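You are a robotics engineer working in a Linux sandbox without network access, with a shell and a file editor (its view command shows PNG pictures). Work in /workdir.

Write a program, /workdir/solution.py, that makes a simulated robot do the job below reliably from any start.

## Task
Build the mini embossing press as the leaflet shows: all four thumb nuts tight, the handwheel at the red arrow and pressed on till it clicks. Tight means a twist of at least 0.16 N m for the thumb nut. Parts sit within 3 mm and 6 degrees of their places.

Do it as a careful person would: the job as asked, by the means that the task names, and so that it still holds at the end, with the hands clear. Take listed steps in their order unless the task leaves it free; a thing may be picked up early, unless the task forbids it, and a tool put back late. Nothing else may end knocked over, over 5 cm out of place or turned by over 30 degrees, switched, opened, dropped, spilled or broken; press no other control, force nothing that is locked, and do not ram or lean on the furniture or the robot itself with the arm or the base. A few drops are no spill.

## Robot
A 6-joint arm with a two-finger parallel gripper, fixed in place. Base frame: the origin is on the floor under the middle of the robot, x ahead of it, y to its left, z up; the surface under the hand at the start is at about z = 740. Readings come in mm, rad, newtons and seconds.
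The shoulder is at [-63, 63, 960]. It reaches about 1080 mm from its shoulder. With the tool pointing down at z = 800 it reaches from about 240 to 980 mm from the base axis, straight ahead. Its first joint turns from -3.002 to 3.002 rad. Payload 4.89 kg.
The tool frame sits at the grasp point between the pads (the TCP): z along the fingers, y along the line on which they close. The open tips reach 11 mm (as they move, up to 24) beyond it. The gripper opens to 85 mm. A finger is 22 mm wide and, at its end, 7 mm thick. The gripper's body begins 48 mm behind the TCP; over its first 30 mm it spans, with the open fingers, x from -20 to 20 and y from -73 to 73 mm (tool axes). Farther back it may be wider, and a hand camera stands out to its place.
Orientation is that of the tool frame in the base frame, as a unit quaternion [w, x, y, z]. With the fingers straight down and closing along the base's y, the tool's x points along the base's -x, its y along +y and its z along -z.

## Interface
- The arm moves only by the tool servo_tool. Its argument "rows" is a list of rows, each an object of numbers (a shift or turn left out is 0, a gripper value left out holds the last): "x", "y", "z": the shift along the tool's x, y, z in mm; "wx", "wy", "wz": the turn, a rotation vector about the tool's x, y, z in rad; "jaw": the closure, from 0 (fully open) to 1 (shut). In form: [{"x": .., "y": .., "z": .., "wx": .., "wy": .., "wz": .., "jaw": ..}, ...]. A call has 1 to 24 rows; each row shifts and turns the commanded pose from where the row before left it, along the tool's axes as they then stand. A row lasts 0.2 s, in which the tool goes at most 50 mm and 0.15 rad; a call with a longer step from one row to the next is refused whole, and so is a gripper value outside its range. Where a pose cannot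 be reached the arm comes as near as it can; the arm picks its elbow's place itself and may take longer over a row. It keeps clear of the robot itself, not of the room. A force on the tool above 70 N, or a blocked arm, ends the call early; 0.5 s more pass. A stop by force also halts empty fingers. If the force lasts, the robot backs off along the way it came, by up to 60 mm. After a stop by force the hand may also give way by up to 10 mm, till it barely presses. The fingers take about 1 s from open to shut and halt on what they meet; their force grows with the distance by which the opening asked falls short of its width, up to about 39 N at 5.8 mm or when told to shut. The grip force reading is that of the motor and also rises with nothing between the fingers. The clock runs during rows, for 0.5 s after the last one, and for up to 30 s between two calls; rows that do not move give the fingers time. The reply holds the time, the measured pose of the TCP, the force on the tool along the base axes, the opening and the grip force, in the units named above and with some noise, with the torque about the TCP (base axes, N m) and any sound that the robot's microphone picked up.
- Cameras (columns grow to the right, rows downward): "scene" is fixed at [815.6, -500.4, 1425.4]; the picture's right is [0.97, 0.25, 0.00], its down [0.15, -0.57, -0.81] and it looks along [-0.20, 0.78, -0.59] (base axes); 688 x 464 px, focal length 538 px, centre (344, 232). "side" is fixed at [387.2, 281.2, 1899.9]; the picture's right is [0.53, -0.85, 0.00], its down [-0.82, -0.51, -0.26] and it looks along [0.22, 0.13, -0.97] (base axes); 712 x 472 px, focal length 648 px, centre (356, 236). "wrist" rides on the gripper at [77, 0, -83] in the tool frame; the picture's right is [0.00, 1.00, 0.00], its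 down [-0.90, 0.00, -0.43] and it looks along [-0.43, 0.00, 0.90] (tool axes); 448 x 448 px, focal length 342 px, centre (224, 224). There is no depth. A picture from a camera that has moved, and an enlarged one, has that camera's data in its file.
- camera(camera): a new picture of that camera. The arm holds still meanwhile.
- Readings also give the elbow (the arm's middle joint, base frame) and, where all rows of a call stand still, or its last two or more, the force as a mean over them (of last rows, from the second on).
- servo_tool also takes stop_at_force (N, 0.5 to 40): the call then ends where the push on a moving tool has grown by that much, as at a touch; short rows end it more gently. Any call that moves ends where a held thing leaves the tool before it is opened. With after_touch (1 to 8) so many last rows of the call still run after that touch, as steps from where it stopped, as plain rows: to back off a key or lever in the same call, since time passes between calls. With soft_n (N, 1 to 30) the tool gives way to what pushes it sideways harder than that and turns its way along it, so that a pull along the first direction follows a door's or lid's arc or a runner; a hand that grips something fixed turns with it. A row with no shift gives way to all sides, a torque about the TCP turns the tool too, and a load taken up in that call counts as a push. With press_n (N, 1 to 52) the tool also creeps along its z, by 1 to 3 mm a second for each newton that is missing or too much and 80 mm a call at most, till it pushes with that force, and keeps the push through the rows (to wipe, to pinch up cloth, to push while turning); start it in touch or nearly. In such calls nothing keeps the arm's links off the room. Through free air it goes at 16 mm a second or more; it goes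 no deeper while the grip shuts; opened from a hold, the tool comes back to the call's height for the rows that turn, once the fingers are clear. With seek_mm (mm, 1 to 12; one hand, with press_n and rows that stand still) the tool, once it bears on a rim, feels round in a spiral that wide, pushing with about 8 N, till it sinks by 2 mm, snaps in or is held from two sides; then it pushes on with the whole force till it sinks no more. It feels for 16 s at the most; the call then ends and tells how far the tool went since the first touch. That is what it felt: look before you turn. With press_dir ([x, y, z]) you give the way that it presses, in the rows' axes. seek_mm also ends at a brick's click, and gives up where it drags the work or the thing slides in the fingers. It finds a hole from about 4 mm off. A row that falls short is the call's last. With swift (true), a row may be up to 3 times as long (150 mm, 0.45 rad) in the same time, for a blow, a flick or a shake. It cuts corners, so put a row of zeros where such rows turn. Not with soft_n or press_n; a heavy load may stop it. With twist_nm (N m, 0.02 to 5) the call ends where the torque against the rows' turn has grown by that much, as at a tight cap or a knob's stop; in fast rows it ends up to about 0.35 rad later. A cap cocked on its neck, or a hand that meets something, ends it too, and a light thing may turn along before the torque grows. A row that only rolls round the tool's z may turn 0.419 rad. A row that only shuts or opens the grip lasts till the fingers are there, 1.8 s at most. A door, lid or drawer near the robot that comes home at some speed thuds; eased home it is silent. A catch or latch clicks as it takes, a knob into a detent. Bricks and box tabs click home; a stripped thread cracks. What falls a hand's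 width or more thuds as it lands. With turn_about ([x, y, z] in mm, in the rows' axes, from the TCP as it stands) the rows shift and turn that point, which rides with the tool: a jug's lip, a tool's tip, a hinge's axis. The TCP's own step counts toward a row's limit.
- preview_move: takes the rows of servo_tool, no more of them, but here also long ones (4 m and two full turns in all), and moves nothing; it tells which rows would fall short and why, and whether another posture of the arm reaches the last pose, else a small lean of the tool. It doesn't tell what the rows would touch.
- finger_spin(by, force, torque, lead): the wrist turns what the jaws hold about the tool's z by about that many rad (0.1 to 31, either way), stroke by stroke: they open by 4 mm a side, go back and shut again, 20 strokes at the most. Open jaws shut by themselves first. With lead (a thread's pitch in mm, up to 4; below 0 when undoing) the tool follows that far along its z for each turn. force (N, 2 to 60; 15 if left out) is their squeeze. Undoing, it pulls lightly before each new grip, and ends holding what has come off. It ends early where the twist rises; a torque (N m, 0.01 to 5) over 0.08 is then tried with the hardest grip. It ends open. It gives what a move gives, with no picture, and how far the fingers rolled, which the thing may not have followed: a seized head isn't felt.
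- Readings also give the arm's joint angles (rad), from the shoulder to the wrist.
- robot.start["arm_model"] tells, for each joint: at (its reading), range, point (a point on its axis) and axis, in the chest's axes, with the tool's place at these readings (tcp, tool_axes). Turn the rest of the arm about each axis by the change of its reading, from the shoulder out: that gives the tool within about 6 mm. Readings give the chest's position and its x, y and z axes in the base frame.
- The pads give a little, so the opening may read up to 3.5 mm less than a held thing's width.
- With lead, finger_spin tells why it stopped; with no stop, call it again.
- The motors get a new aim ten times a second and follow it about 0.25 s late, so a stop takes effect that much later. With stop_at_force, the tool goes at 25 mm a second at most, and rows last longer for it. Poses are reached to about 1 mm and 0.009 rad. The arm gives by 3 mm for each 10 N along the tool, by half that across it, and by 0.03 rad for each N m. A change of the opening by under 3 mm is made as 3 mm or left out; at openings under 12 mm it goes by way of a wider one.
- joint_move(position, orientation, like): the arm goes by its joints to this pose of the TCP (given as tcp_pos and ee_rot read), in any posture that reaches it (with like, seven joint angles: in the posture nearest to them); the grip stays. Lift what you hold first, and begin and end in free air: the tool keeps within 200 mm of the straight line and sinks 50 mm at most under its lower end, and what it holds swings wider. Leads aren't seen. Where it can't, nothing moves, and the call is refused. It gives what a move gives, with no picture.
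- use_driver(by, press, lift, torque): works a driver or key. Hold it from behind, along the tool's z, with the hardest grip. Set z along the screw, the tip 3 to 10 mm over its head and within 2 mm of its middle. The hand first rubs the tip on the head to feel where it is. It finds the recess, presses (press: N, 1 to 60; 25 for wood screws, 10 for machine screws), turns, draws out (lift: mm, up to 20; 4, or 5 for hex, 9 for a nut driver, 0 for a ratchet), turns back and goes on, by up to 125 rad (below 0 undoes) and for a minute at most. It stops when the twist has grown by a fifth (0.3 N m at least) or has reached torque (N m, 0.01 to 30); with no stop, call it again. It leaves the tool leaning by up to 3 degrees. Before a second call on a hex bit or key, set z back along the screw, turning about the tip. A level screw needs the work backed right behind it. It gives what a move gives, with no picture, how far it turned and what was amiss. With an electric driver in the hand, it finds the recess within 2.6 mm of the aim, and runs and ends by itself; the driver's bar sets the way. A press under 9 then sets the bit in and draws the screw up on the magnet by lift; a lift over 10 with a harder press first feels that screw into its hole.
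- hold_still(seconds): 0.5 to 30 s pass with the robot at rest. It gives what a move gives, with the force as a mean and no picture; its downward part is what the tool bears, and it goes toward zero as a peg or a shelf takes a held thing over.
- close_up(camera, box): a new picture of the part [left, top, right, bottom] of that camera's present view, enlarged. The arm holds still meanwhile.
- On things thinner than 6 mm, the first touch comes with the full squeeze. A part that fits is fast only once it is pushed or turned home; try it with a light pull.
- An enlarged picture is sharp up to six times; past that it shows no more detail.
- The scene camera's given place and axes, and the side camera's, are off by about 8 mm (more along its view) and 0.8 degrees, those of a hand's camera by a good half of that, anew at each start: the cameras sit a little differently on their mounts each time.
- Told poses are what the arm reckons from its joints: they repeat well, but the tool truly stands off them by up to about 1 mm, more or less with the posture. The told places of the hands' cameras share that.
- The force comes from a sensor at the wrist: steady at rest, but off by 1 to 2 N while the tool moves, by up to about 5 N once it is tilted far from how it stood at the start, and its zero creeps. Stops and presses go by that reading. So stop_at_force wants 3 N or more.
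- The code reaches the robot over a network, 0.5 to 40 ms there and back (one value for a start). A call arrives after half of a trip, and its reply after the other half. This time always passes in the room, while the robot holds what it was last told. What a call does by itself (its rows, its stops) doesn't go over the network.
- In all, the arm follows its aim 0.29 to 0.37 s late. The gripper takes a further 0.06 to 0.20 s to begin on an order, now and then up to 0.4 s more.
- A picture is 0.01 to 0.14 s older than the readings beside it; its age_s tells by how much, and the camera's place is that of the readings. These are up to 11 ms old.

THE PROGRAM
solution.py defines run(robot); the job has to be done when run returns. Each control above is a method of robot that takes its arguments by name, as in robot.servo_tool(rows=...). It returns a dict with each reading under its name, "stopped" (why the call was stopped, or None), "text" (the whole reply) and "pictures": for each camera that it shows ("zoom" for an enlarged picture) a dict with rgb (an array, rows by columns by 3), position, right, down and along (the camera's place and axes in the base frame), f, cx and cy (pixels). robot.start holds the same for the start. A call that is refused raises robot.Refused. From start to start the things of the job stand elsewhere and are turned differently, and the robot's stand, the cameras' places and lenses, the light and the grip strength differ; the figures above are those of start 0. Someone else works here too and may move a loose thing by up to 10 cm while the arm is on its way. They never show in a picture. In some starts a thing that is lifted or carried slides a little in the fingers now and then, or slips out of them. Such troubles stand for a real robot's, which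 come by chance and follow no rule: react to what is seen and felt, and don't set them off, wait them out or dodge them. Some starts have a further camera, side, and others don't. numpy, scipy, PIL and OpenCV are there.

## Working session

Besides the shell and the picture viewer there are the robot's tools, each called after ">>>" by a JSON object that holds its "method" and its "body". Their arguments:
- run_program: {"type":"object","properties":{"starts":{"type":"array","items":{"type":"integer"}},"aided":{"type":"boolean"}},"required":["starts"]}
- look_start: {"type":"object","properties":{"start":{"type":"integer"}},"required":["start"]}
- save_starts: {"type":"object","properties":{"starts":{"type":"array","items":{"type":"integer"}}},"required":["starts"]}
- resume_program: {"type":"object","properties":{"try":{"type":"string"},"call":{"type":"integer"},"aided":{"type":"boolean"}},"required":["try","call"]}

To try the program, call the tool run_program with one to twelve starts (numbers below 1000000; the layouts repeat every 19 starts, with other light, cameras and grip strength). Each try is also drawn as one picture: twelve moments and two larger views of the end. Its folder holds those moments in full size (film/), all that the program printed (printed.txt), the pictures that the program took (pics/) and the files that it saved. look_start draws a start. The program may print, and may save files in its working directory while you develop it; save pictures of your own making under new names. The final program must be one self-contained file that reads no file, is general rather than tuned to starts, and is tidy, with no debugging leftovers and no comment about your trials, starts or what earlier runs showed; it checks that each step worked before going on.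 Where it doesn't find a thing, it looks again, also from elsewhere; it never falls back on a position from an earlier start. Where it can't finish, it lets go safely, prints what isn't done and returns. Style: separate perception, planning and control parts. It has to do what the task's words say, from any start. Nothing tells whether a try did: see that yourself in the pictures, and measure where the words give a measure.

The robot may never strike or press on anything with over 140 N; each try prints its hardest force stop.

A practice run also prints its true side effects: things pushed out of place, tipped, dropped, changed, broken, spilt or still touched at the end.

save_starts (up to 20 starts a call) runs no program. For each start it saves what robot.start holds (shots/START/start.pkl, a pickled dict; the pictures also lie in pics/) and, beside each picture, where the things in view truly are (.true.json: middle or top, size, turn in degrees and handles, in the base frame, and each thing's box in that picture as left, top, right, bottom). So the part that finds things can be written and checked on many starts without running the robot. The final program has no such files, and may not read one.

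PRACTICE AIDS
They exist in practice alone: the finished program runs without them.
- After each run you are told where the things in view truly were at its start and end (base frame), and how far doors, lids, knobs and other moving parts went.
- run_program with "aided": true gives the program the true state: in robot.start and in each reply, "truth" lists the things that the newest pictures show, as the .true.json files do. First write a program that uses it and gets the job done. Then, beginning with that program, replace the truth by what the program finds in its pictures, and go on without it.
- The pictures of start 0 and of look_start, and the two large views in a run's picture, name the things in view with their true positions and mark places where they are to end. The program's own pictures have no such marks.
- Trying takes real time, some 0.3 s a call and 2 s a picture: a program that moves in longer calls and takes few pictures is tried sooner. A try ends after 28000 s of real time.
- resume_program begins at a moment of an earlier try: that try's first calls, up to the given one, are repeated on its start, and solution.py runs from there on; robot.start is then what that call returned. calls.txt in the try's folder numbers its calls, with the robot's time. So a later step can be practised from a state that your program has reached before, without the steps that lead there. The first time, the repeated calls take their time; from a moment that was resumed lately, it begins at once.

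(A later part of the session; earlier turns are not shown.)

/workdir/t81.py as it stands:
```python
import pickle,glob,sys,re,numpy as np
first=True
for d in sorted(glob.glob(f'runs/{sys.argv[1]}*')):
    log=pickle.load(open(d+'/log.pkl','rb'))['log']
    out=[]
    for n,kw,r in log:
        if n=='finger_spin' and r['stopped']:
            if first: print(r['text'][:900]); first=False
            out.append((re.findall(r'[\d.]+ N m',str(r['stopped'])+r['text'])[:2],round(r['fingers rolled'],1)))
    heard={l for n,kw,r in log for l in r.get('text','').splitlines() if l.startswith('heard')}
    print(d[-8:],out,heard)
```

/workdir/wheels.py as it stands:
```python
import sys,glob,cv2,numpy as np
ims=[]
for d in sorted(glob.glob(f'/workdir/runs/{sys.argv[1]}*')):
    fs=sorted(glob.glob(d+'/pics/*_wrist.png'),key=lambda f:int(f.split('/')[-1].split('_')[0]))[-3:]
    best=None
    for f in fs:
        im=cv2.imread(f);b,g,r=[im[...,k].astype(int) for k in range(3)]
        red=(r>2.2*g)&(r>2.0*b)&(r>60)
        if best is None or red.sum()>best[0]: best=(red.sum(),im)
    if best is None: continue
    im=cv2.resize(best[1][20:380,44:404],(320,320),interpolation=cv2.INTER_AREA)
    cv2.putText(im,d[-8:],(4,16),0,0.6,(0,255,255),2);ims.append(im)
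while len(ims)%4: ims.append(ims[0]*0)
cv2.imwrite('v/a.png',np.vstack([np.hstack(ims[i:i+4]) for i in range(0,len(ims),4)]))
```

>>> {"method": "run_program", "body": {"starts": [169,170,171,172,173,174,175,176,177,178,179,180]}}

```text
start 169: the program ran to its end; ended at 1711 s after 589 calls; force stops 0; side effects: none; picture: runs/044_start169/film.png
truly, at the start (base frame, mm): press base middle [706.0, 397.0, 801.0], turned -44.0 degrees; foot bearing middle [438.0, 385.0, 765.0], turned -45.0 degrees; foot bearing middle [614.0, 499.0, 763.0], turned -107.0 degrees; double bearing middle [407.0, 479.0, 765.0], turned 170.0 degrees; double bearing middle [576.0, 570.0, 762.0], turned -28.0 degrees; bearing cap middle [382.0, 328.0, 755.0], turned 25.0 degrees; bearing cap middle [517.0, 682.0, 749.0], turned 112.0 degrees; long drive roller middle [738.0, 10.0, 763.0], turned 45.0 degrees; short idle roller middle [768.0, 61.0, 763.0], turned 45.0 degrees; feed table middle [803.0, 271.0, 779.0], turned -53.0 degrees; feed table middle [992.0, 185.0, 775.0], turned -1.0 degrees; handle plate middle [792.0, 141.0, 776.0], turned -45.0 degrees; thumb nut middle [296.0, 477.0, 755.0], turned 158.0 degrees; thumb nut middle [313.0, 548.0, 755.0], turned -23.0 degrees; thumb nut middle [402.0, 577.0, 755.0], turned -156.0 degrees; thumb nut middle [429.0, 626.0, 755.0], turned -135.0 degrees
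truly, at the end (base frame, mm): press base middle [705.0, 397.0, 801.0], turned -144.0 degrees; foot bearing middle [759.0, 436.0, 773.0], turned -144.0 degrees; foot bearing middle [652.0, 359.0, 773.0], turned -144.0 degrees; double bearing middle [653.0, 358.0, 807.0], turned -144.0 degrees; double bearing middle [759.0, 436.0, 807.0], turned -144.0 degrees; bearing cap middle [652.0, 358.0, 833.0], turned 36.0 degrees; bearing cap middle [758.0, 436.0, 833.0], turned -144.0 degrees; long drive roller middle [694.0, 389.0, 789.0], turned 126.0 degrees; short idle roller middle [706.0, 397.0, 823.0], turned 126.0 degrees; feed table middle [679.0, 434.0, 787.0], turned -144.0 degrees; feed table middle [732.0, 361.0, 787.0], turned 36.0 degrees; handle plate middle [706.0, 398.0, 860.0], turned -144.0 degrees; thumb nut middle [668.0, 336.0, 856.0], turned -90.0 degrees; thumb nut middle [743.0, 458.0, 856.0], turned 90.0 degrees; thumb nut middle [774.0, 414.0, 856.0], turned -15.0 degrees; thumb nut middle [636.0, 380.0, 856.0], turned 46.0 degrees
Setback: the double bearing is not where it was.
The press is built.

start 170: the program ran to its end; ended at 1737 s after 633 calls; force stops 0; side effects: none; picture: runs/044_start170/film.png
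truly, at the start (base frame, mm): press base middle [711.0, 494.0, 801.0], turned -154.0 degrees; foot bearing middle [295.0, 545.0, 765.0], turned -58.0 degrees; foot bearing middle [517.0, 591.0, 765.0], turned 53.0 degrees; double bearing middle [328.0, 502.0, 765.0], turned 119.0 degrees; double bearing middle [553.0, 659.0, 749.0], turned -135.0 degrees; bearing cap middle [358.0, 613.0, 757.0], turned -129.0 degrees; bearing cap middle [486.0, 737.0, 754.0], turned 155.0 degrees; long drive roller middle [703.0, 116.0, 763.0], turned 45.0 degrees; short idle roller middle [733.0, 167.0, 763.0], turned 45.0 degrees; feed table middle [820.0, 340.0, 779.0], turned -45.0 degrees; feed table middle [1068.0, 331.0, 771.0], turned 120.0 degrees; handle plate middle [757.0, 248.0, 776.0], turned -45.0 degrees; thumb nut middle [208.0, 567.0, 749.0], turned -34.0 degrees; thumb nut middle [256.0, 586.0, 755.0], turned -66.0 degrees; thumb nut middle [348.0, 687.0, 755.0], turned -135.0 degrees; thumb nut middle [393.0, 733.0, 755.0], turned -135.0 degrees
truly, at the end (base frame, mm): press base middle [699.0, 494.0, 801.0], turned -154.0 degrees; foot bearing middle [759.0, 524.0, 773.0], turned 26.0 degrees; foot bearing middle [640.0, 465.0, 773.0], turned -154.0 degrees; double bearing middle [640.0, 465.0, 807.0], turned -154.0 degrees; double bearing middle [759.0, 523.0, 807.0], turned -154.0 degrees; bearing cap middle [759.0, 523.0, 833.0], turned -154.0 degrees; bearing cap middle [640.0, 465.0, 833.0], turned 26.0 degrees; long drive roller middle [687.0, 488.0, 789.0], turned 116.0 degrees; short idle roller middle [700.0, 494.0, 823.0], turned 116.0 degrees; feed table middle [680.0, 534.0, 787.0], turned -154.0 degrees; feed table middle [719.0, 454.0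, 787.0], turned 25.0 degrees; handle plate middle [699.0, 494.0, 860.0], turned -154.0 degrees; thumb nut middle [770.0, 499.0, 856.0], turned 116.0 degrees; thumb nut middle [652.0, 441.0, 856.0], turned 3.0 degrees; thumb nut middle [747.0, 547.0, 856.0], turned -94.0 degrees; thumb nut middle [628.0, 489.0, 856.0], turned 154.0 degrees
The press is built.

start 171: the program ran to its end; ended at 1672 s after 605 calls; force stops 0; side effects: none; picture: runs/044_start171/film.png
truly, at the start (base frame, mm): press base middle [682.0, 397.0, 801.0], turned 69.0 degrees; foot bearing middle [486.0, 443.0, 765.0], turned -64.0 degrees; foot bearing middle [570.0, 516.0, 765.0], turned -45.0 degrees; double bearing middle [325.0, 420.0, 749.0], turned -135.0 degrees; double bearing middle [528.0, 559.0, 765.0], turned -45.0 degrees; bearing cap middle [463.0, 535.0, 757.0], turned -135.0 degrees; bearing cap middle [598.0, 632.0, 753.0], turned -65.0 degrees; long drive roller middle [753.0, 36.0, 763.0], turned 49.0 degrees; short idle roller middle [779.0, 89.0, 763.0], turned 49.0 degrees; feed table middle [833.0, 290.0, 779.0], turned -170.0 degrees; feed table middle [1047.0, 320.0, 771.0], turned -102.0 degrees; handle plate middle [798.0, 170.0, 776.0], turned -41.0 degrees; thumb nut middle [353.0, 528.0, 755.0], turned -153.0 degrees; thumb nut middle [373.0, 571.0, 755.0], turned -135.0 degrees; thumb nut middle [419.0, 617.0, 755.0], turned -135.0 degrees; thumb nut middle [482.0, 673.0, 755.0], turned 48.0 degrees
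truly, at the end (base frame, mm): press base middle [679.0, 396.0, 801.0], turned -151.0 degrees; foot bearing middle [737.0, 429.0, 773.0], turned -151.0 degrees; foot bearing middle [622.0, 364.0, 773.0], turned -151.0 degrees; double bearing middle [621.0, 364.0, 807.0], turned -151.0 degrees; double bearing middle [737.0, 429.0, 807.0], turned -151.0 degrees; bearing cap middle [736.0, 428.0, 833.0], turned -151.0 degrees; bearing cap middle [621.0, 365.0, 833.0], turned -151.0 degrees; long drive roller middle [667.0, 390.0, 789.0], turned 119.0 degrees; short idle roller middle [679.0, 397.0, 823.0], turned 119.0 degrees; feed table middle [657.0, 436.0, 787.0], turned -151.0 degrees; feed table middle [701.0, 357.0, 787.0], turned -151.0 degrees; handle plate middle [679.0, 397.0, 860.0], turned -151.0 degrees; thumb nut middle [608.0, 388.0, 856.0], turned 144.0 degrees; thumb nut middle [723.0, 452.0, 856.0], turned 122.0 degrees; thumb nut middle [634.0, 341.0, 856.0], turned -98.0 degrees; thumb nut middle [750.0, 405.0, 856.0], turned 90.0 degrees
The press is built.

start 172: the program ran to its end; ended at 2055 s after 770 calls; force stops 0; side effects: none; picture: runs/044_start172/film.png
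truly, at the start (base frame, mm): press base middle [670.0, 483.0, 801.0], turned -74.0 degrees; foot bearing middle [403.0, 530.0, 765.0], turned 130.0 degrees; foot bearing middle [535.0, 622.0, 765.0], turned -45.0 degrees; double bearing middle [353.0, 579.0, 765.0], turned 50.0 degrees; double bearing middle [611.0, 701.0, 761.0], turned 165.0 degrees; bearing cap middle [259.0, 586.0, 754.0], turned -113.0 degrees; bearing cap middle [475.0, 700.0, 757.0], turned -65.0 degrees; long drive roller middle [738.0, 151.0, 763.0], turned 45.0 degrees; short idle roller middle [768.0, 202.0, 763.0], turned 45.0 degrees; feed table middle [871.0, 358.0, 779.0], turned 102.0 degrees; feed table middle [1010.0, 289.0, 778.0], turned 16.0 degrees; handle plate middle [792.0, 283.0, 776.0], turned -45.0 degrees; thumb nut middle [286.0, 664.0, 755.0], turned 15.0 degrees; thumb nut middle [349.0, 672.0, 755.0], turned 40.0 degrees; thumb nut middle [421.0, 728.0, 755.0], turned 76.0 degrees; thumb nut middle [555.0, 743.0, 747.0], turned -172.0 degrees
truly, at the end (base frame, mm): press base middle [670.0, 483.0, 801.0], turned -124.0 degrees; foot bearing middle [634.0, 428.0, 773.0], turned 56.0 degrees; foot bearing middle [707.0, 538.0, 773.0], turned 56.0 degrees; double bearing middle [633.0, 427.0, 807.0], turned -124.0 degrees; double bearing middle [707.0, 538.0, 807.0], turned -124.0 degrees; bearing cap middle [632.0, 428.0, 833.0], turned 56.0 degrees; bearing cap middle [707.0, 538.0, 833.0], turned 56.0 degrees; long drive roller middle [662.0, 472.0, 789.0], turned 146.0 degrees; short idle roller middle [669.0, 482.0, 823.0], turned 146.0 degrees; feed table middle [707.0, 458.0, 787.0], turned -124.0 degrees; feed table middle [633.0, 508.0, 787.0],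 turned -124.0 degrees; handle plate middle [670.0, 484.0, 860.0], turned -124.0 degrees; thumb nut middle [656.0, 413.0, 856.0], turned -122.0 degrees; thumb nut middle [729.0, 523.0, 856.0], turned -153.0 degrees; thumb nut middle [611.0, 443.0, 856.0], turned -31.0 degrees; thumb nut middle [684.0, 553.0, 856.0], turned 175.0 degrees
Setback: the foot bearing is not where it was.
Setback: the part slipped out of the fingers.
Setback: the part slipped out of the fingers.
Setback: the part slipped out of the fingers.
Setback: the part slipped out of the fingers.
Setback: the part slipped out of the fingers.
The press is built.

start 173: the program ran to its end; ended at 1757 s after 679 calls; force stops 0; side effects: none; picture: runs/044_start173/film.png
truly, at the start (base frame, mm): press base middle [758.0, 346.0, 801.0], turned -119.0 degrees; foot bearing middle [492.0, 334.0, 765.0], turned 164.0 degrees; foot bearing middle [616.0, 469.0, 765.0], turned 60.0 degrees; double bearing middle [367.0, 356.0, 765.0], turned 96.0 degrees; double bearing middle [527.0, 488.0, 765.0], turned -45.0 degrees; bearing cap middle [451.0, 468.0, 757.0], turned -52.0 degrees; bearing cap middle [440.0, 576.0, 757.0], turned -136.0 degrees; long drive roller middle [774.0, -25.0, 763.0], turned 45.0 degrees; short idle roller middle [803.0, 26.0, 763.0], turned 45.0 degrees; feed table middle [891.0, 198.0, 779.0], turned -45.0 degrees; feed table middle [1026.0, 113.0, 779.0], turned -172.0 degrees; handle plate middle [827.0, 106.0, 776.0], turned -45.0 degrees; thumb nut middle [328.0, 455.0, 755.0], turned -135.0 degrees; thumb nut middle [356.0, 523.0, 755.0], turned -17.0 degrees; thumb nut middle [404.0, 548.0, 755.0], turned 103.0 degrees; thumb nut middle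 [556.0, 660.0, 747.0], turned 80.0 degrees
truly, at the end (base frame, mm): press base middle [758.0, 346.0, 801.0], turned -129.0 degrees; foot bearing middle [800.0, 398.0, 773.0], turned 51.0 degrees; foot bearing middle [717.0, 294.0, 773.0], turned 51.0 degrees; double bearing middle [800.0, 398.0, 807.0], turned 51.0 degrees; double bearing middle [717.0, 294.0, 807.0], turned -129.0 degrees; bearing cap middle [800.0, 397.0, 833.0], turned -129.0 degrees; bearing cap middle [718.0, 295.0, 833.0], turned -128.0 degrees; long drive roller middle [750.0, 335.0, 789.0], turned 141.0 degrees; short idle roller middle [759.0, 346.0, 823.0], turned 141.0 degrees; feed table middle [723.0, 374.0, 787.0], turned -129.0 degrees; feed table middle [794.0, 318.0, 787.0], turned -129.0 degrees; handle plate middle [759.0, 346.0, 860.0], turned -129.0 degrees; thumb nut middle [778.0, 415.0, 856.0], turned -166.0 degrees; thumb nut middle [738.0, 278.0, 856.0], turned 60.0 degrees; thumb nut middle [821.0, 381.0, 856.0], turned 52.0 degrees; thumb nut middle [696.0, 312.0, 856.0], turned 165.0 degrees
Setback: the part slipped out of the fingers.
Setback: the part slipped out of the fingers.
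Setback: the part slipped out of the fingers.
Setback: the part slipped out of the fingers.
The press is built.

start 174: the program ran to its end; ended at 1721 s after 659 calls; force stops 0; side effects: none; picture: runs/044_start174/film.png
truly, at the start (base frame, mm): press base middle [571.0, 442.0, 801.0], turned 27.0 degrees; foot bearing middle [397.0, 486.0, 765.0], turned 147.0 degrees; foot bearing middle [505.0, 594.0, 757.0], turned -130.0 degrees; double bearing middle [242.0, 370.0, 749.0], turned -118.0 degrees; double bearing middle [412.0, 670.0, 762.0], turned 125.0 degrees; bearing cap middle [323.0, 484.0, 757.0], turned -31.0 degrees; bearing cap middle [322.0, 636.0, 757.0], turned -151.0 degrees; long drive roller middle [620.0, 41.0, 763.0], turned 45.0 degrees; short idle roller middle [650.0, 92.0, 763.0], turned 45.0 degrees; feed table middle [736.0, 265.0, 779.0], turned -45.0 degrees; feed table middle [1001.0, 309.0, 771.0], turned -119.0 degrees; handle plate middle [673.0, 173.0, 776.0], turned -45.0 degrees; thumb nut middle [158.0, 494.0, 755.0], turned 34.0 degrees; thumb nut middle [246.0, 560.0, 755.0], turned -159.0 degrees; thumb nut middle [277.0, 617.0, 755.0], turned -135.0 degrees; thumb nut middle [347.0, 695.0, 755.0], turned 82.0 degrees
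truly, at the end (base frame, mm): press base middle [571.0, 445.0, 801.0], turned -43.0 degrees; foot bearing middle [522.0, 491.0, 773.0], turned 137.0 degrees; foot bearing middle [619.0, 401.0, 773.0], turned 137.0 degrees; double bearing middle [619.0, 400.0, 807.0], turned 137.0 degrees; double bearing middle [522.0, 491.0, 807.0], turned 137.0 degrees; bearing cap middle [619.0, 400.0, 833.0], turned 137.0 degrees; bearing cap middle [522.0, 491.0, 833.0], turned -43.0 degrees; long drive roller middle [580.0, 436.0, 789.0], turned -133.0 degrees; short idle roller middle [571.0, 445.0, 823.0], turned 47.0 degrees; feed table middle [601.0, 478.0, 787.0], turned 137.0 degrees; feed table middle [540.0, 412.0, 787.0], turned 137.0 degrees; handle plate middle [571.0, 445.0, 860.0], turned 137.0 degrees; thumb nut middle [600.0, 380.0, 856.0], turned -40.0 degrees; thumb nut middle [541.0, 510.0, 856.0], turned 48.0 degrees; thumb nut middle [637.0, 420.0, 856.0], turned 108.0 degrees; thumb nut middle [504.0, 471.0, 856.0], turned -34.0 degrees
Setback: the foot bearing is not where it was.
Setback: the part slipped out of the fingers.
The press is built.

start 175: the program ran to its end; ended at 1724 s after 626 calls; force stops 0; side effects: none; picture: runs/044_start175/film.png
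truly, at the start (base frame, mm): press base middle [499.0, 425.0, 801.0], turned -44.0 degrees; foot bearing middle [261.0, 436.0, 765.0], turned -107.0 degrees; foot bearing middle [414.0, 589.0, 765.0], turned 14.0 degrees; double bearing middle [246.0, 556.0, 765.0], turned -93.0 degrees; double bearing middle [469.0, 673.0, 757.0], turned 138.0 degrees; bearing cap middle [159.0, 483.0, 756.0], turned 115.0 degrees; bearing cap middle [303.0, 646.0, 757.0], turned -43.0 degrees; long drive roller middle [572.0, 71.0, 763.0], turned 44.0 degrees; short idle roller middle [602.0, 121.0, 763.0], turned 44.0 degrees; feed table middle [665.0, 328.0, 779.0], turned 101.0 degrees; feed table middle [965.0, 316.0, 771.0], turned 83.0 degrees; handle plate middle [628.0, 201.0, 776.0], turned -46.0 degrees; thumb nut middle [127.0, 528.0, 755.0], turned 161.0 degrees; thumb nut middle [192.0, 613.0, 755.0], turned -133.0 degrees; thumb nut middle [236.0, 660.0, 755.0], turned -133.0 degrees; thumb nut middle [300.0, 724.0, 755.0], turned -159.0 degrees
truly, at the end (base frame, mm): press base middle [485.0, 436.0, 801.0], turned -44.0 degrees; foot bearing middle [533.0, 390.0, 773.0], turned -43.0 degrees; foot bearing middle [437.0, 482.0, 773.0], turned 136.0 degrees; double bearing middle [533.0, 391.0, 807.0], turned -43.0 degrees; double bearing middle [436.0, 482.0, 807.0], turned 136.0 degrees; bearing cap middle [437.0, 482.0, 833.0], turned -45.0 degrees; bearing cap middle [533.0, 392.0, 833.0], turned 136.0 degrees; long drive roller middle [494.0, 427.0, 789.0], turned -134.0 degrees; short idle roller middle [485.0, 437.0, 823.0], turned 46.0 degrees; feed table middle [516.0, 469.0, 787.0], turned -44.0 degrees; feed table middle [454.0, 404.0, 787.0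], turned -44.0 degrees; handle plate middle [485.0, 436.0, 860.0], turned 136.0 degrees; thumb nut middle [514.0, 371.0, 856.0], turned 86.0 degrees; thumb nut middle [418.0, 462.0, 856.0], turned 56.0 degrees; thumb nut middle [551.0, 411.0, 856.0], turned 49.0 degrees; thumb nut middle [456.0, 501.0, 856.0], turned -72.0 degrees
Setback: the part slipped out of the fingers.
The press is built.

start 176: the program ran to its end; ended at 1724 s after 633 calls; force stops 0; side effects: none; picture: runs/044_start176/film.png
truly, at the start (base frame, mm): press base middle [561.0, 458.0, 801.0], turned 12.0 degrees; foot bearing middle [395.0, 599.0, 765.0], turned -140.0 degrees; foot bearing middle [477.0, 626.0, 765.0], turned -63.0 degrees; double bearing middle [264.0, 503.0, 765.0], turned -67.0 degrees; double bearing middle [417.0, 732.0, 749.0], turned -123.0 degrees; bearing cap middle [167.0, 525.0, 749.0], turned -144.0 degrees; bearing cap middle [344.0, 672.0, 757.0], turned -45.0 degrees; long drive roller middle [617.0, 110.0, 763.0], turned 46.0 degrees; short idle roller middle [645.0, 162.0, 763.0], turned 46.0 degrees; feed table middle [749.0, 322.0, 779.0], turned 48.0 degrees; feed table middle [911.0, 332.0, 771.0], turned -141.0 degrees; handle plate middle [667.0, 243.0, 776.0], turned -44.0 degrees; thumb nut middle [187.0, 597.0, 755.0], turned -135.0 degrees; thumb nut middle [202.0, 648.0, 755.0], turned 165.0 degrees; thumb nut middle [277.0, 687.0, 755.0], turned -135.0 degrees; thumb nut middle [327.0, 764.0, 755.0], turned 19.0 degrees
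truly, at the end (base frame, mm): press base middle [561.0, 458.0, 801.0], turned -118.0 degrees; foot bearing middle [592.0, 517.0, 773.0], turned -118.0 degrees; foot bearing middle [531.0, 399.0, 773.0], turned -117.0 degrees; double bearing middle [531.0, 399.0, 807.0], turned -117.0 degrees; double bearing middle [592.0, 517.0, 807.0], turned 62.0 degrees; bearing cap middle [531.0, 399.0, 833.0], turned -117.0 degrees; bearing cap middle [591.0, 516.0, 833.0], turned -117.0 degrees; long drive roller middle [556.0, 446.0, 789.0], turned 153.0 degrees; short idle roller middle [561.0, 458.0, 823.0], turned -27.0 degrees; feed table middle [521.0, 478.0, 787.0], turned 62.0 degrees; feed table middle [601.0, 437.0, 787.0], turned -117.0 degrees; handle plate middle [562.0, 457.0, 860.0], turned 63.0 degrees; thumb nut middle [615.0, 504.0, 856.0], turned -27.0 degrees; thumb nut middle [554.0, 387.0, 856.0], turned -174.0 degrees; thumb nut middle [568.0, 529.0, 856.0], turned -65.0 degrees; thumb nut middle [507.0, 412.0, 856.0], turned -139.0 degrees
Setback: the feed table is not where it was.
The press is built.

start 177: the program ran to its end; ended at 1798 s after 650 calls; force stops 0; side effects: none; picture: runs/044_start177/film.png
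truly, at the start (base frame, mm): press base middle [714.0, 414.0, 801.0], turned -52.0 degrees; foot bearing middle [475.0, 399.0, 765.0], turned -94.0 degrees; foot bearing middle [568.0, 503.0, 765.0], turned 21.0 degrees; double bearing middle [416.0, 483.0, 765.0], turned 21.0 degrees; double bearing middle [522.0, 629.0, 762.0], turned -40.0 degrees; bearing cap middle [381.0, 313.0, 749.0], turned -63.0 degrees; bearing cap middle [497.0, 697.0, 749.0], turned 150.0 degrees; long drive roller middle [716.0, 39.0, 763.0], turned 41.0 degrees; short idle roller middle [749.0, 88.0, 763.0], turned 41.0 degrees; feed table middle [849.0, 253.0, 779.0], turned -49.0 degrees; feed table middle [1051.0, 193.0, 771.0], turned -157.0 degrees; handle plate middle [779.0, 166.0, 776.0], turned -49.0 degrees; thumb nut middle [288.0, 469.0, 755.0], turned -23.0 degrees; thumb nut middle [338.0, 536.0, 755.0], turned -135.0 degrees; thumb nut middle [383.0, 581.0, 755.0], turned -135.0 degrees; thumb nut middle [428.0, 627.0, 755.0], turned -135.0 degrees
truly, at the end (base frame, mm): press base middle [715.0, 415.0, 801.0], turned -122.0 degrees; foot bearing middle [751.0, 471.0, 773.0], turned -122.0 degrees; foot bearing middle [679.0, 359.0, 773.0], turned 58.0 degrees; double bearing middle [750.0, 471.0, 807.0], turned 58.0 degrees; double bearing middle [680.0, 360.0, 807.0], turned -122.0 degrees; bearing cap middle [750.0, 471.0, 833.0], turned 58.0 degrees; bearing cap middle [679.0, 359.0, 833.0], turned 58.0 degrees; long drive roller middle [708.0, 404.0, 789.0], turned 148.0 degrees; short idle roller middle [715.0, 415.0, 823.0], turned 148.0 degrees; feed table middle [676.0, 439.0, 787.0], turned -122.0 degrees; feed table middle [753.0, 391.0, 787.0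], turned -122.0 degrees; handle plate middle [715.0, 414.0, 860.0], turned -122.0 degrees; thumb nut middle [702.0, 345.0, 856.0], turned 23.0 degrees; thumb nut middle [727.0, 485.0, 856.0], turned -113.0 degrees; thumb nut middle [773.0, 456.0, 856.0], turned -101.0 degrees; thumb nut middle [657.0, 373.0, 856.0], turned -54.0 degrees
Setback: the double bearing is not where it was.
Setback: the part slipped out of the fingers.
The press is built.

start 178: the program ran to its end; ended at 1748 s after 643 calls; force stops 0; side effects: none; picture: runs/044_start178/film.png
truly, at the start (base frame, mm): press base middle [759.0, 469.0, 801.0], turned 46.0 degrees; foot bearing middle [462.0, 436.0, 765.0], turned 31.0 degrees; foot bearing middle [623.0, 632.0, 757.0], turned -154.0 degrees; double bearing middle [466.0, 527.0, 765.0], turned 54.0 degrees; double bearing middle [518.0, 602.0, 765.0], turned 135.0 degrees; bearing cap middle [370.0, 403.0, 755.0], turned -36.0 degrees; bearing cap middle [571.0, 567.0, 757.0], turned -22.0 degrees; long drive roller middle [744.0, 83.0, 763.0], turned 47.0 degrees; short idle roller middle [771.0, 135.0, 763.0], turned 47.0 degrees; feed table middle [852.0, 310.0, 779.0], turned -43.0 degrees; feed table middle [995.0, 271.0, 775.0], turned 87.0 degrees; handle plate middle [792.0, 216.0, 776.0], turned -43.0 degrees; thumb nut middle [293.0, 561.0, 755.0], turned -135.0 degrees; thumb nut middle [338.0, 607.0, 755.0], turned -135.0 degrees; thumb nut middle [383.0, 652.0, 755.0], turned -135.0 degrees; thumb nut middle [494.0, 749.0, 747.0], turned 108.0 degrees
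truly, at the end (base frame, mm): press base middle [734.0, 457.0, 801.0], turned -144.0 degrees; foot bearing middle [789.0, 496.0, 773.0], turned -144.0 degrees; foot bearing middle [680.0, 419.0, 773.0], turned -144.0 degrees; double bearing middle [681.0, 418.0, 807.0], turned 35.0 degrees; double bearing middle [788.0, 496.0, 807.0], turned 35.0 degrees; bearing cap middle [681.0, 419.0, 833.0], turned -145.0 degrees; bearing cap middle [789.0, 495.0, 833.0], turned -145.0 degrees; long drive roller middle [724.0, 449.0, 789.0], turned 125.0 degrees; short idle roller middle [735.0, 457.0, 823.0], turned 125.0 degrees; feed table middle [708.0, 493.0, 787.0], turned -145.0 degrees; feed table middle [760.0, 421.0, 787.0], turned 36.0 degrees; handle plate middle [735.0, 457.0, 860.0], turned -144.0 degrees; thumb nut middle [772.0, 518.0, 856.0], turned -83.0 degrees; thumb nut middle [665.0, 441.0, 856.0], turned -115.0 degrees; thumb nut middle [804.0, 474.0, 856.0], turned -113.0 degrees; thumb nut middle [696.0, 397.0, 856.0], turned 38.0 degrees
Setback: the part slipped out of the fingers.
The press is built.

start 179: the program ran to its end; ended at 1911 s after 753 calls; force stops 0; side effects: none; picture: runs/044_start179/film.png
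truly, at the start (base frame, mm): press base middle [661.0, 443.0, 801.0], turned -16.0 degrees; foot bearing middle [375.0, 425.0, 765.0], turned 159.0 degrees; foot bearing middle [503.0, 613.0, 765.0], turned 133.0 degrees; double bearing middle [405.0, 507.0, 765.0], turned 23.0 degrees; double bearing middle [611.0, 625.0, 761.0], turned 160.0 degrees; bearing cap middle [317.0, 469.0, 756.0], turned 81.0 degrees; bearing cap middle [483.0, 739.0, 753.0], turned 80.0 degrees; long drive roller middle [723.0, 69.0, 763.0], turned 44.0 degrees; short idle roller middle [753.0, 119.0, 763.0], turned 44.0 degrees; feed table middle [862.0, 281.0, 779.0], turned -143.0 degrees; feed table middle [1024.0, 300.0, 771.0], turned 115.0 degrees; handle plate middle [779.0, 199.0, 776.0], turned -46.0 degrees; thumb nut middle [248.0, 544.0, 755.0], turned -103.0 degrees; thumb nut middle [338.0, 607.0, 755.0], turned -135.0 degrees; thumb nut middle [382.0, 627.0, 755.0], turned -144.0 degrees; thumb nut middle [434.0, 653.0, 755.0], turned -163.0 degrees
truly, at the end (base frame, mm): press base middle [659.0, 443.0, 801.0], turned -126.0 degrees; foot bearing middle [699.0, 497.0, 773.0], turned -126.0 degrees; foot bearing middle [621.0, 390.0, 773.0], turned 54.0 degrees; double bearing middle [698.0, 497.0, 807.0], turned -126.0 degrees; double bearing middle [620.0, 389.0, 807.0], turned 54.0 degrees; bearing cap middle [698.0, 497.0, 833.0], turned -126.0 degrees; bearing cap middle [620.0, 389.0, 833.0], turned 54.0 degrees; long drive roller middle [651.0, 432.0, 789.0], turned 144.0 degrees; short idle roller middle [659.0, 444.0, 823.0], turned 144.0 degrees; feed table middle [696.0, 417.0, 787.0], turned -126.0 degrees; feed table middle [623.0, 469.0, 787.0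], turned 54.0 degrees; handle plate middle [659.0, 442.0, 860.0], turned -126.0 degrees; thumb nut middle [642.0, 374.0, 856.0], turned 64.0 degrees; thumb nut middle [720.0, 480.0, 856.0], turned 124.0 degrees; thumb nut middle [599.0, 405.0, 856.0], turned 85.0 degrees; thumb nut middle [676.0, 512.0, 856.0], turned 107.0 degrees
Setback: the part slipped out of the fingers.
Setback: the part slipped out of the fingers.
Setback: the double bearing is not where it was.
Setback: the part slipped out of the fingers.
The press is built.

start 180: the program ran to its end; ended at 1861 s after 716 calls; force stops 0; side effects: none; picture: runs/044_start180/film.png
truly, at the start (base frame, mm): press base middle [762.0, 565.0, 801.0], turned -40.0 degrees; foot bearing middle [433.0, 534.0, 765.0], turned -34.0 degrees; foot bearing middle [642.0, 735.0, 757.0], turned 55.0 degrees; double bearing middle [431.0, 604.0, 765.0], turned -45.0 degrees; double bearing middle [556.0, 864.0, 757.0], turned 8.0 degrees; bearing cap middle [401.0, 653.0, 757.0], turned 98.0 degrees; bearing cap middle [485.0, 742.0, 757.0], turned -45.0 degrees; long drive roller middle [750.0, 190.0, 763.0], turned 45.0 degrees; short idle roller middle [780.0, 241.0, 763.0], turned 45.0 degrees; feed table middle [869.0, 413.0, 779.0], turned -45.0 degrees; feed table middle [1033.0, 320.0, 777.0], turned -157.0 degrees; handle plate middle [805.0, 321.0, 776.0], turned -45.0 degrees; thumb nut middle [273.0, 642.0, 749.0], turned -174.0 degrees; thumb nut middle [373.0, 713.0, 755.0], turned -135.0 degrees; thumb nut middle [420.0, 745.0, 755.0], turned 163.0 degrees; thumb nut middle [464.0, 803.0, 755.0], turned -135.0 degrees
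truly, at the end (base frame, mm): press base middle [668.0, 532.0, 801.0], turned -127.0 degrees; foot bearing middle [629.0, 479.0, 773.0], turned -127.0 degrees; foot bearing middle [708.0, 585.0, 773.0], turned 53.0 degrees; double bearing middle [629.0, 479.0, 807.0], turned -127.0 degrees; double bearing middle [709.0, 585.0, 807.0], turned -127.0 degrees; bearing cap middle [708.0, 585.0, 833.0], turned 53.0 degrees; bearing cap middle [628.0, 479.0, 833.0], turned -127.0 degrees; long drive roller middle [660.0, 521.0, 789.0], turned 143.0 degrees; short idle roller middle [669.0, 532.0, 823.0], turned 143.0 degrees; feed table middle [633.0, 559.0, 787.0], turned -127.0 degrees; feed table middle [705.0, 505.0, 787.0], turned -127.0 degrees; handle plate middle [669.0, 532.0, 860.0], turned -128.0 degrees; thumb nut middle [650.0, 463.0, 856.0], turned 82.0 degrees; thumb nut middle [730.0, 568.0, 856.0], turned -148.0 degrees; thumb nut middle [687.0, 601.0, 856.0], turned -164.0 degrees; thumb nut middle [607.0, 495.0, 856.0], turned -73.0 degrees
Setback: the part slipped out of the fingers.
Setback: the part slipped out of the fingers.
Setback: the part slipped out of the fingers.
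The press is built.
```

```bash
cd /workdir; python t81.py 044; python wheels.py 044
```

```text
Traceback (most recent call last):
  File "/workdir/t81.py", line 4, in <module>
    log=pickle.load(open(d+'/log.pkl','rb'))['log']
                    ~~~~^^^^^^^^^^^^^^^^^^^
FileNotFoundError: [Errno 2] No such file or directory: 'runs/044_start169/log.pkl'
```

View /workdir/v/a.png

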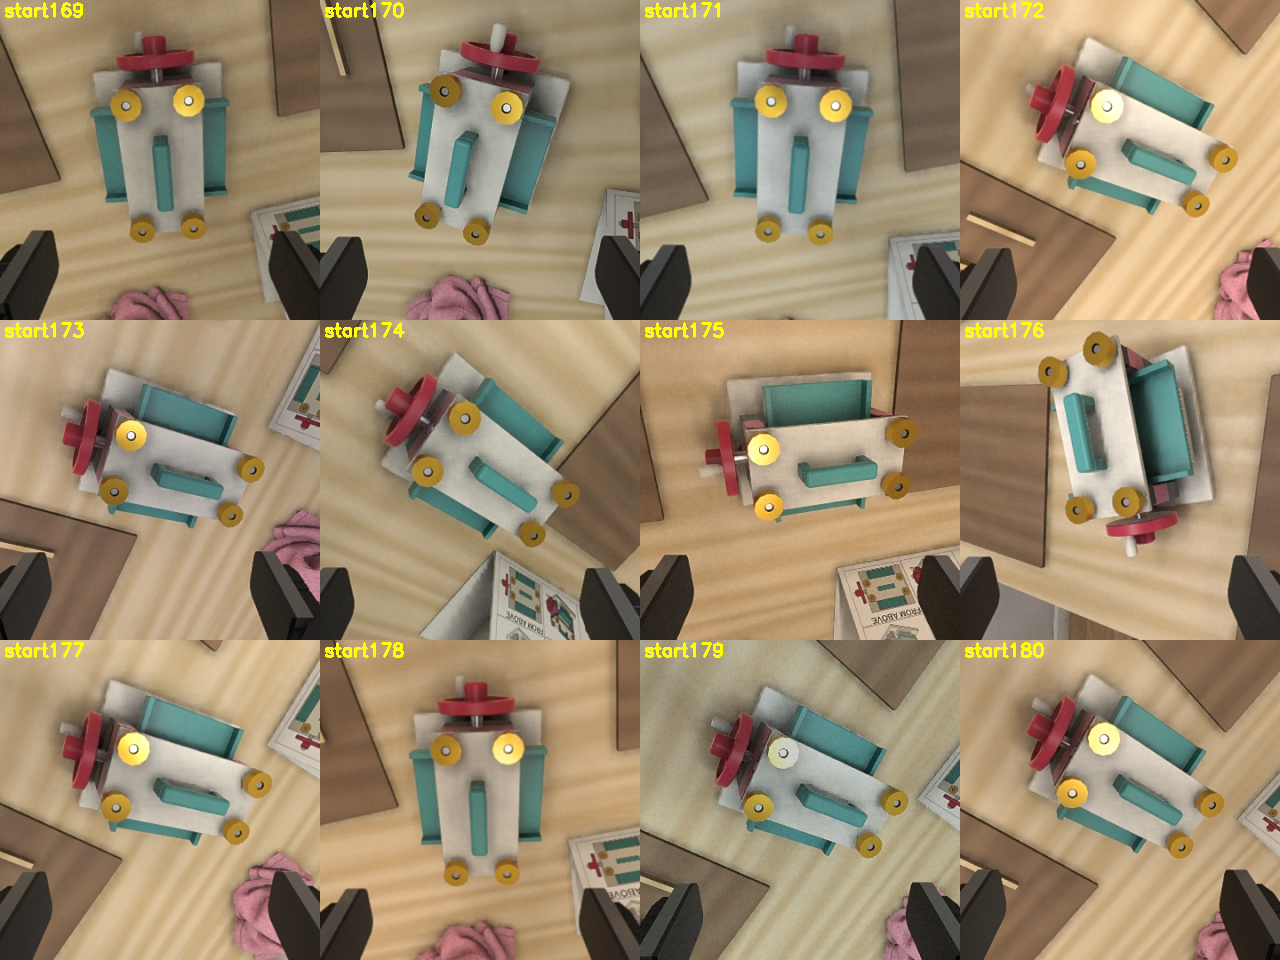

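```bash
cd /workdir; ls runs/044_start169; head -5 runs/044_start169/calls.txt; grep -n -i -E 'twist|spin' runs/044_start169/calls.txt | cut -c1-260 | head -20; grep -n -i -E 'click|snap' runs/044_start169/calls.txt | cut -c1-260 | head
```

```text
calls.txt
film
film.png
pics
printed.txt
solution.py
1 3.2 s servo_tool
2 3.2 s camera
3 5.1 s servo_tool
4 5.1 s camera
5 7.1 s servo_tool
447:447 865.6 s finger_spin
449:449 932.4 s finger_spin
451:451 982.8 s finger_spin
481:481 1090.9 s finger_spin
483:483 1157.4 s finger_spin
485:485 1206.3 s finger_spin
514:514 1312.0 s finger_spin
516:516 1378.7 s finger_spin
518:518 1428.2 s finger_spin
547:547 1533.9 s finger_spin
549:549 1599.9 s finger_spin
551:551 1649.2 s finger_spin
```

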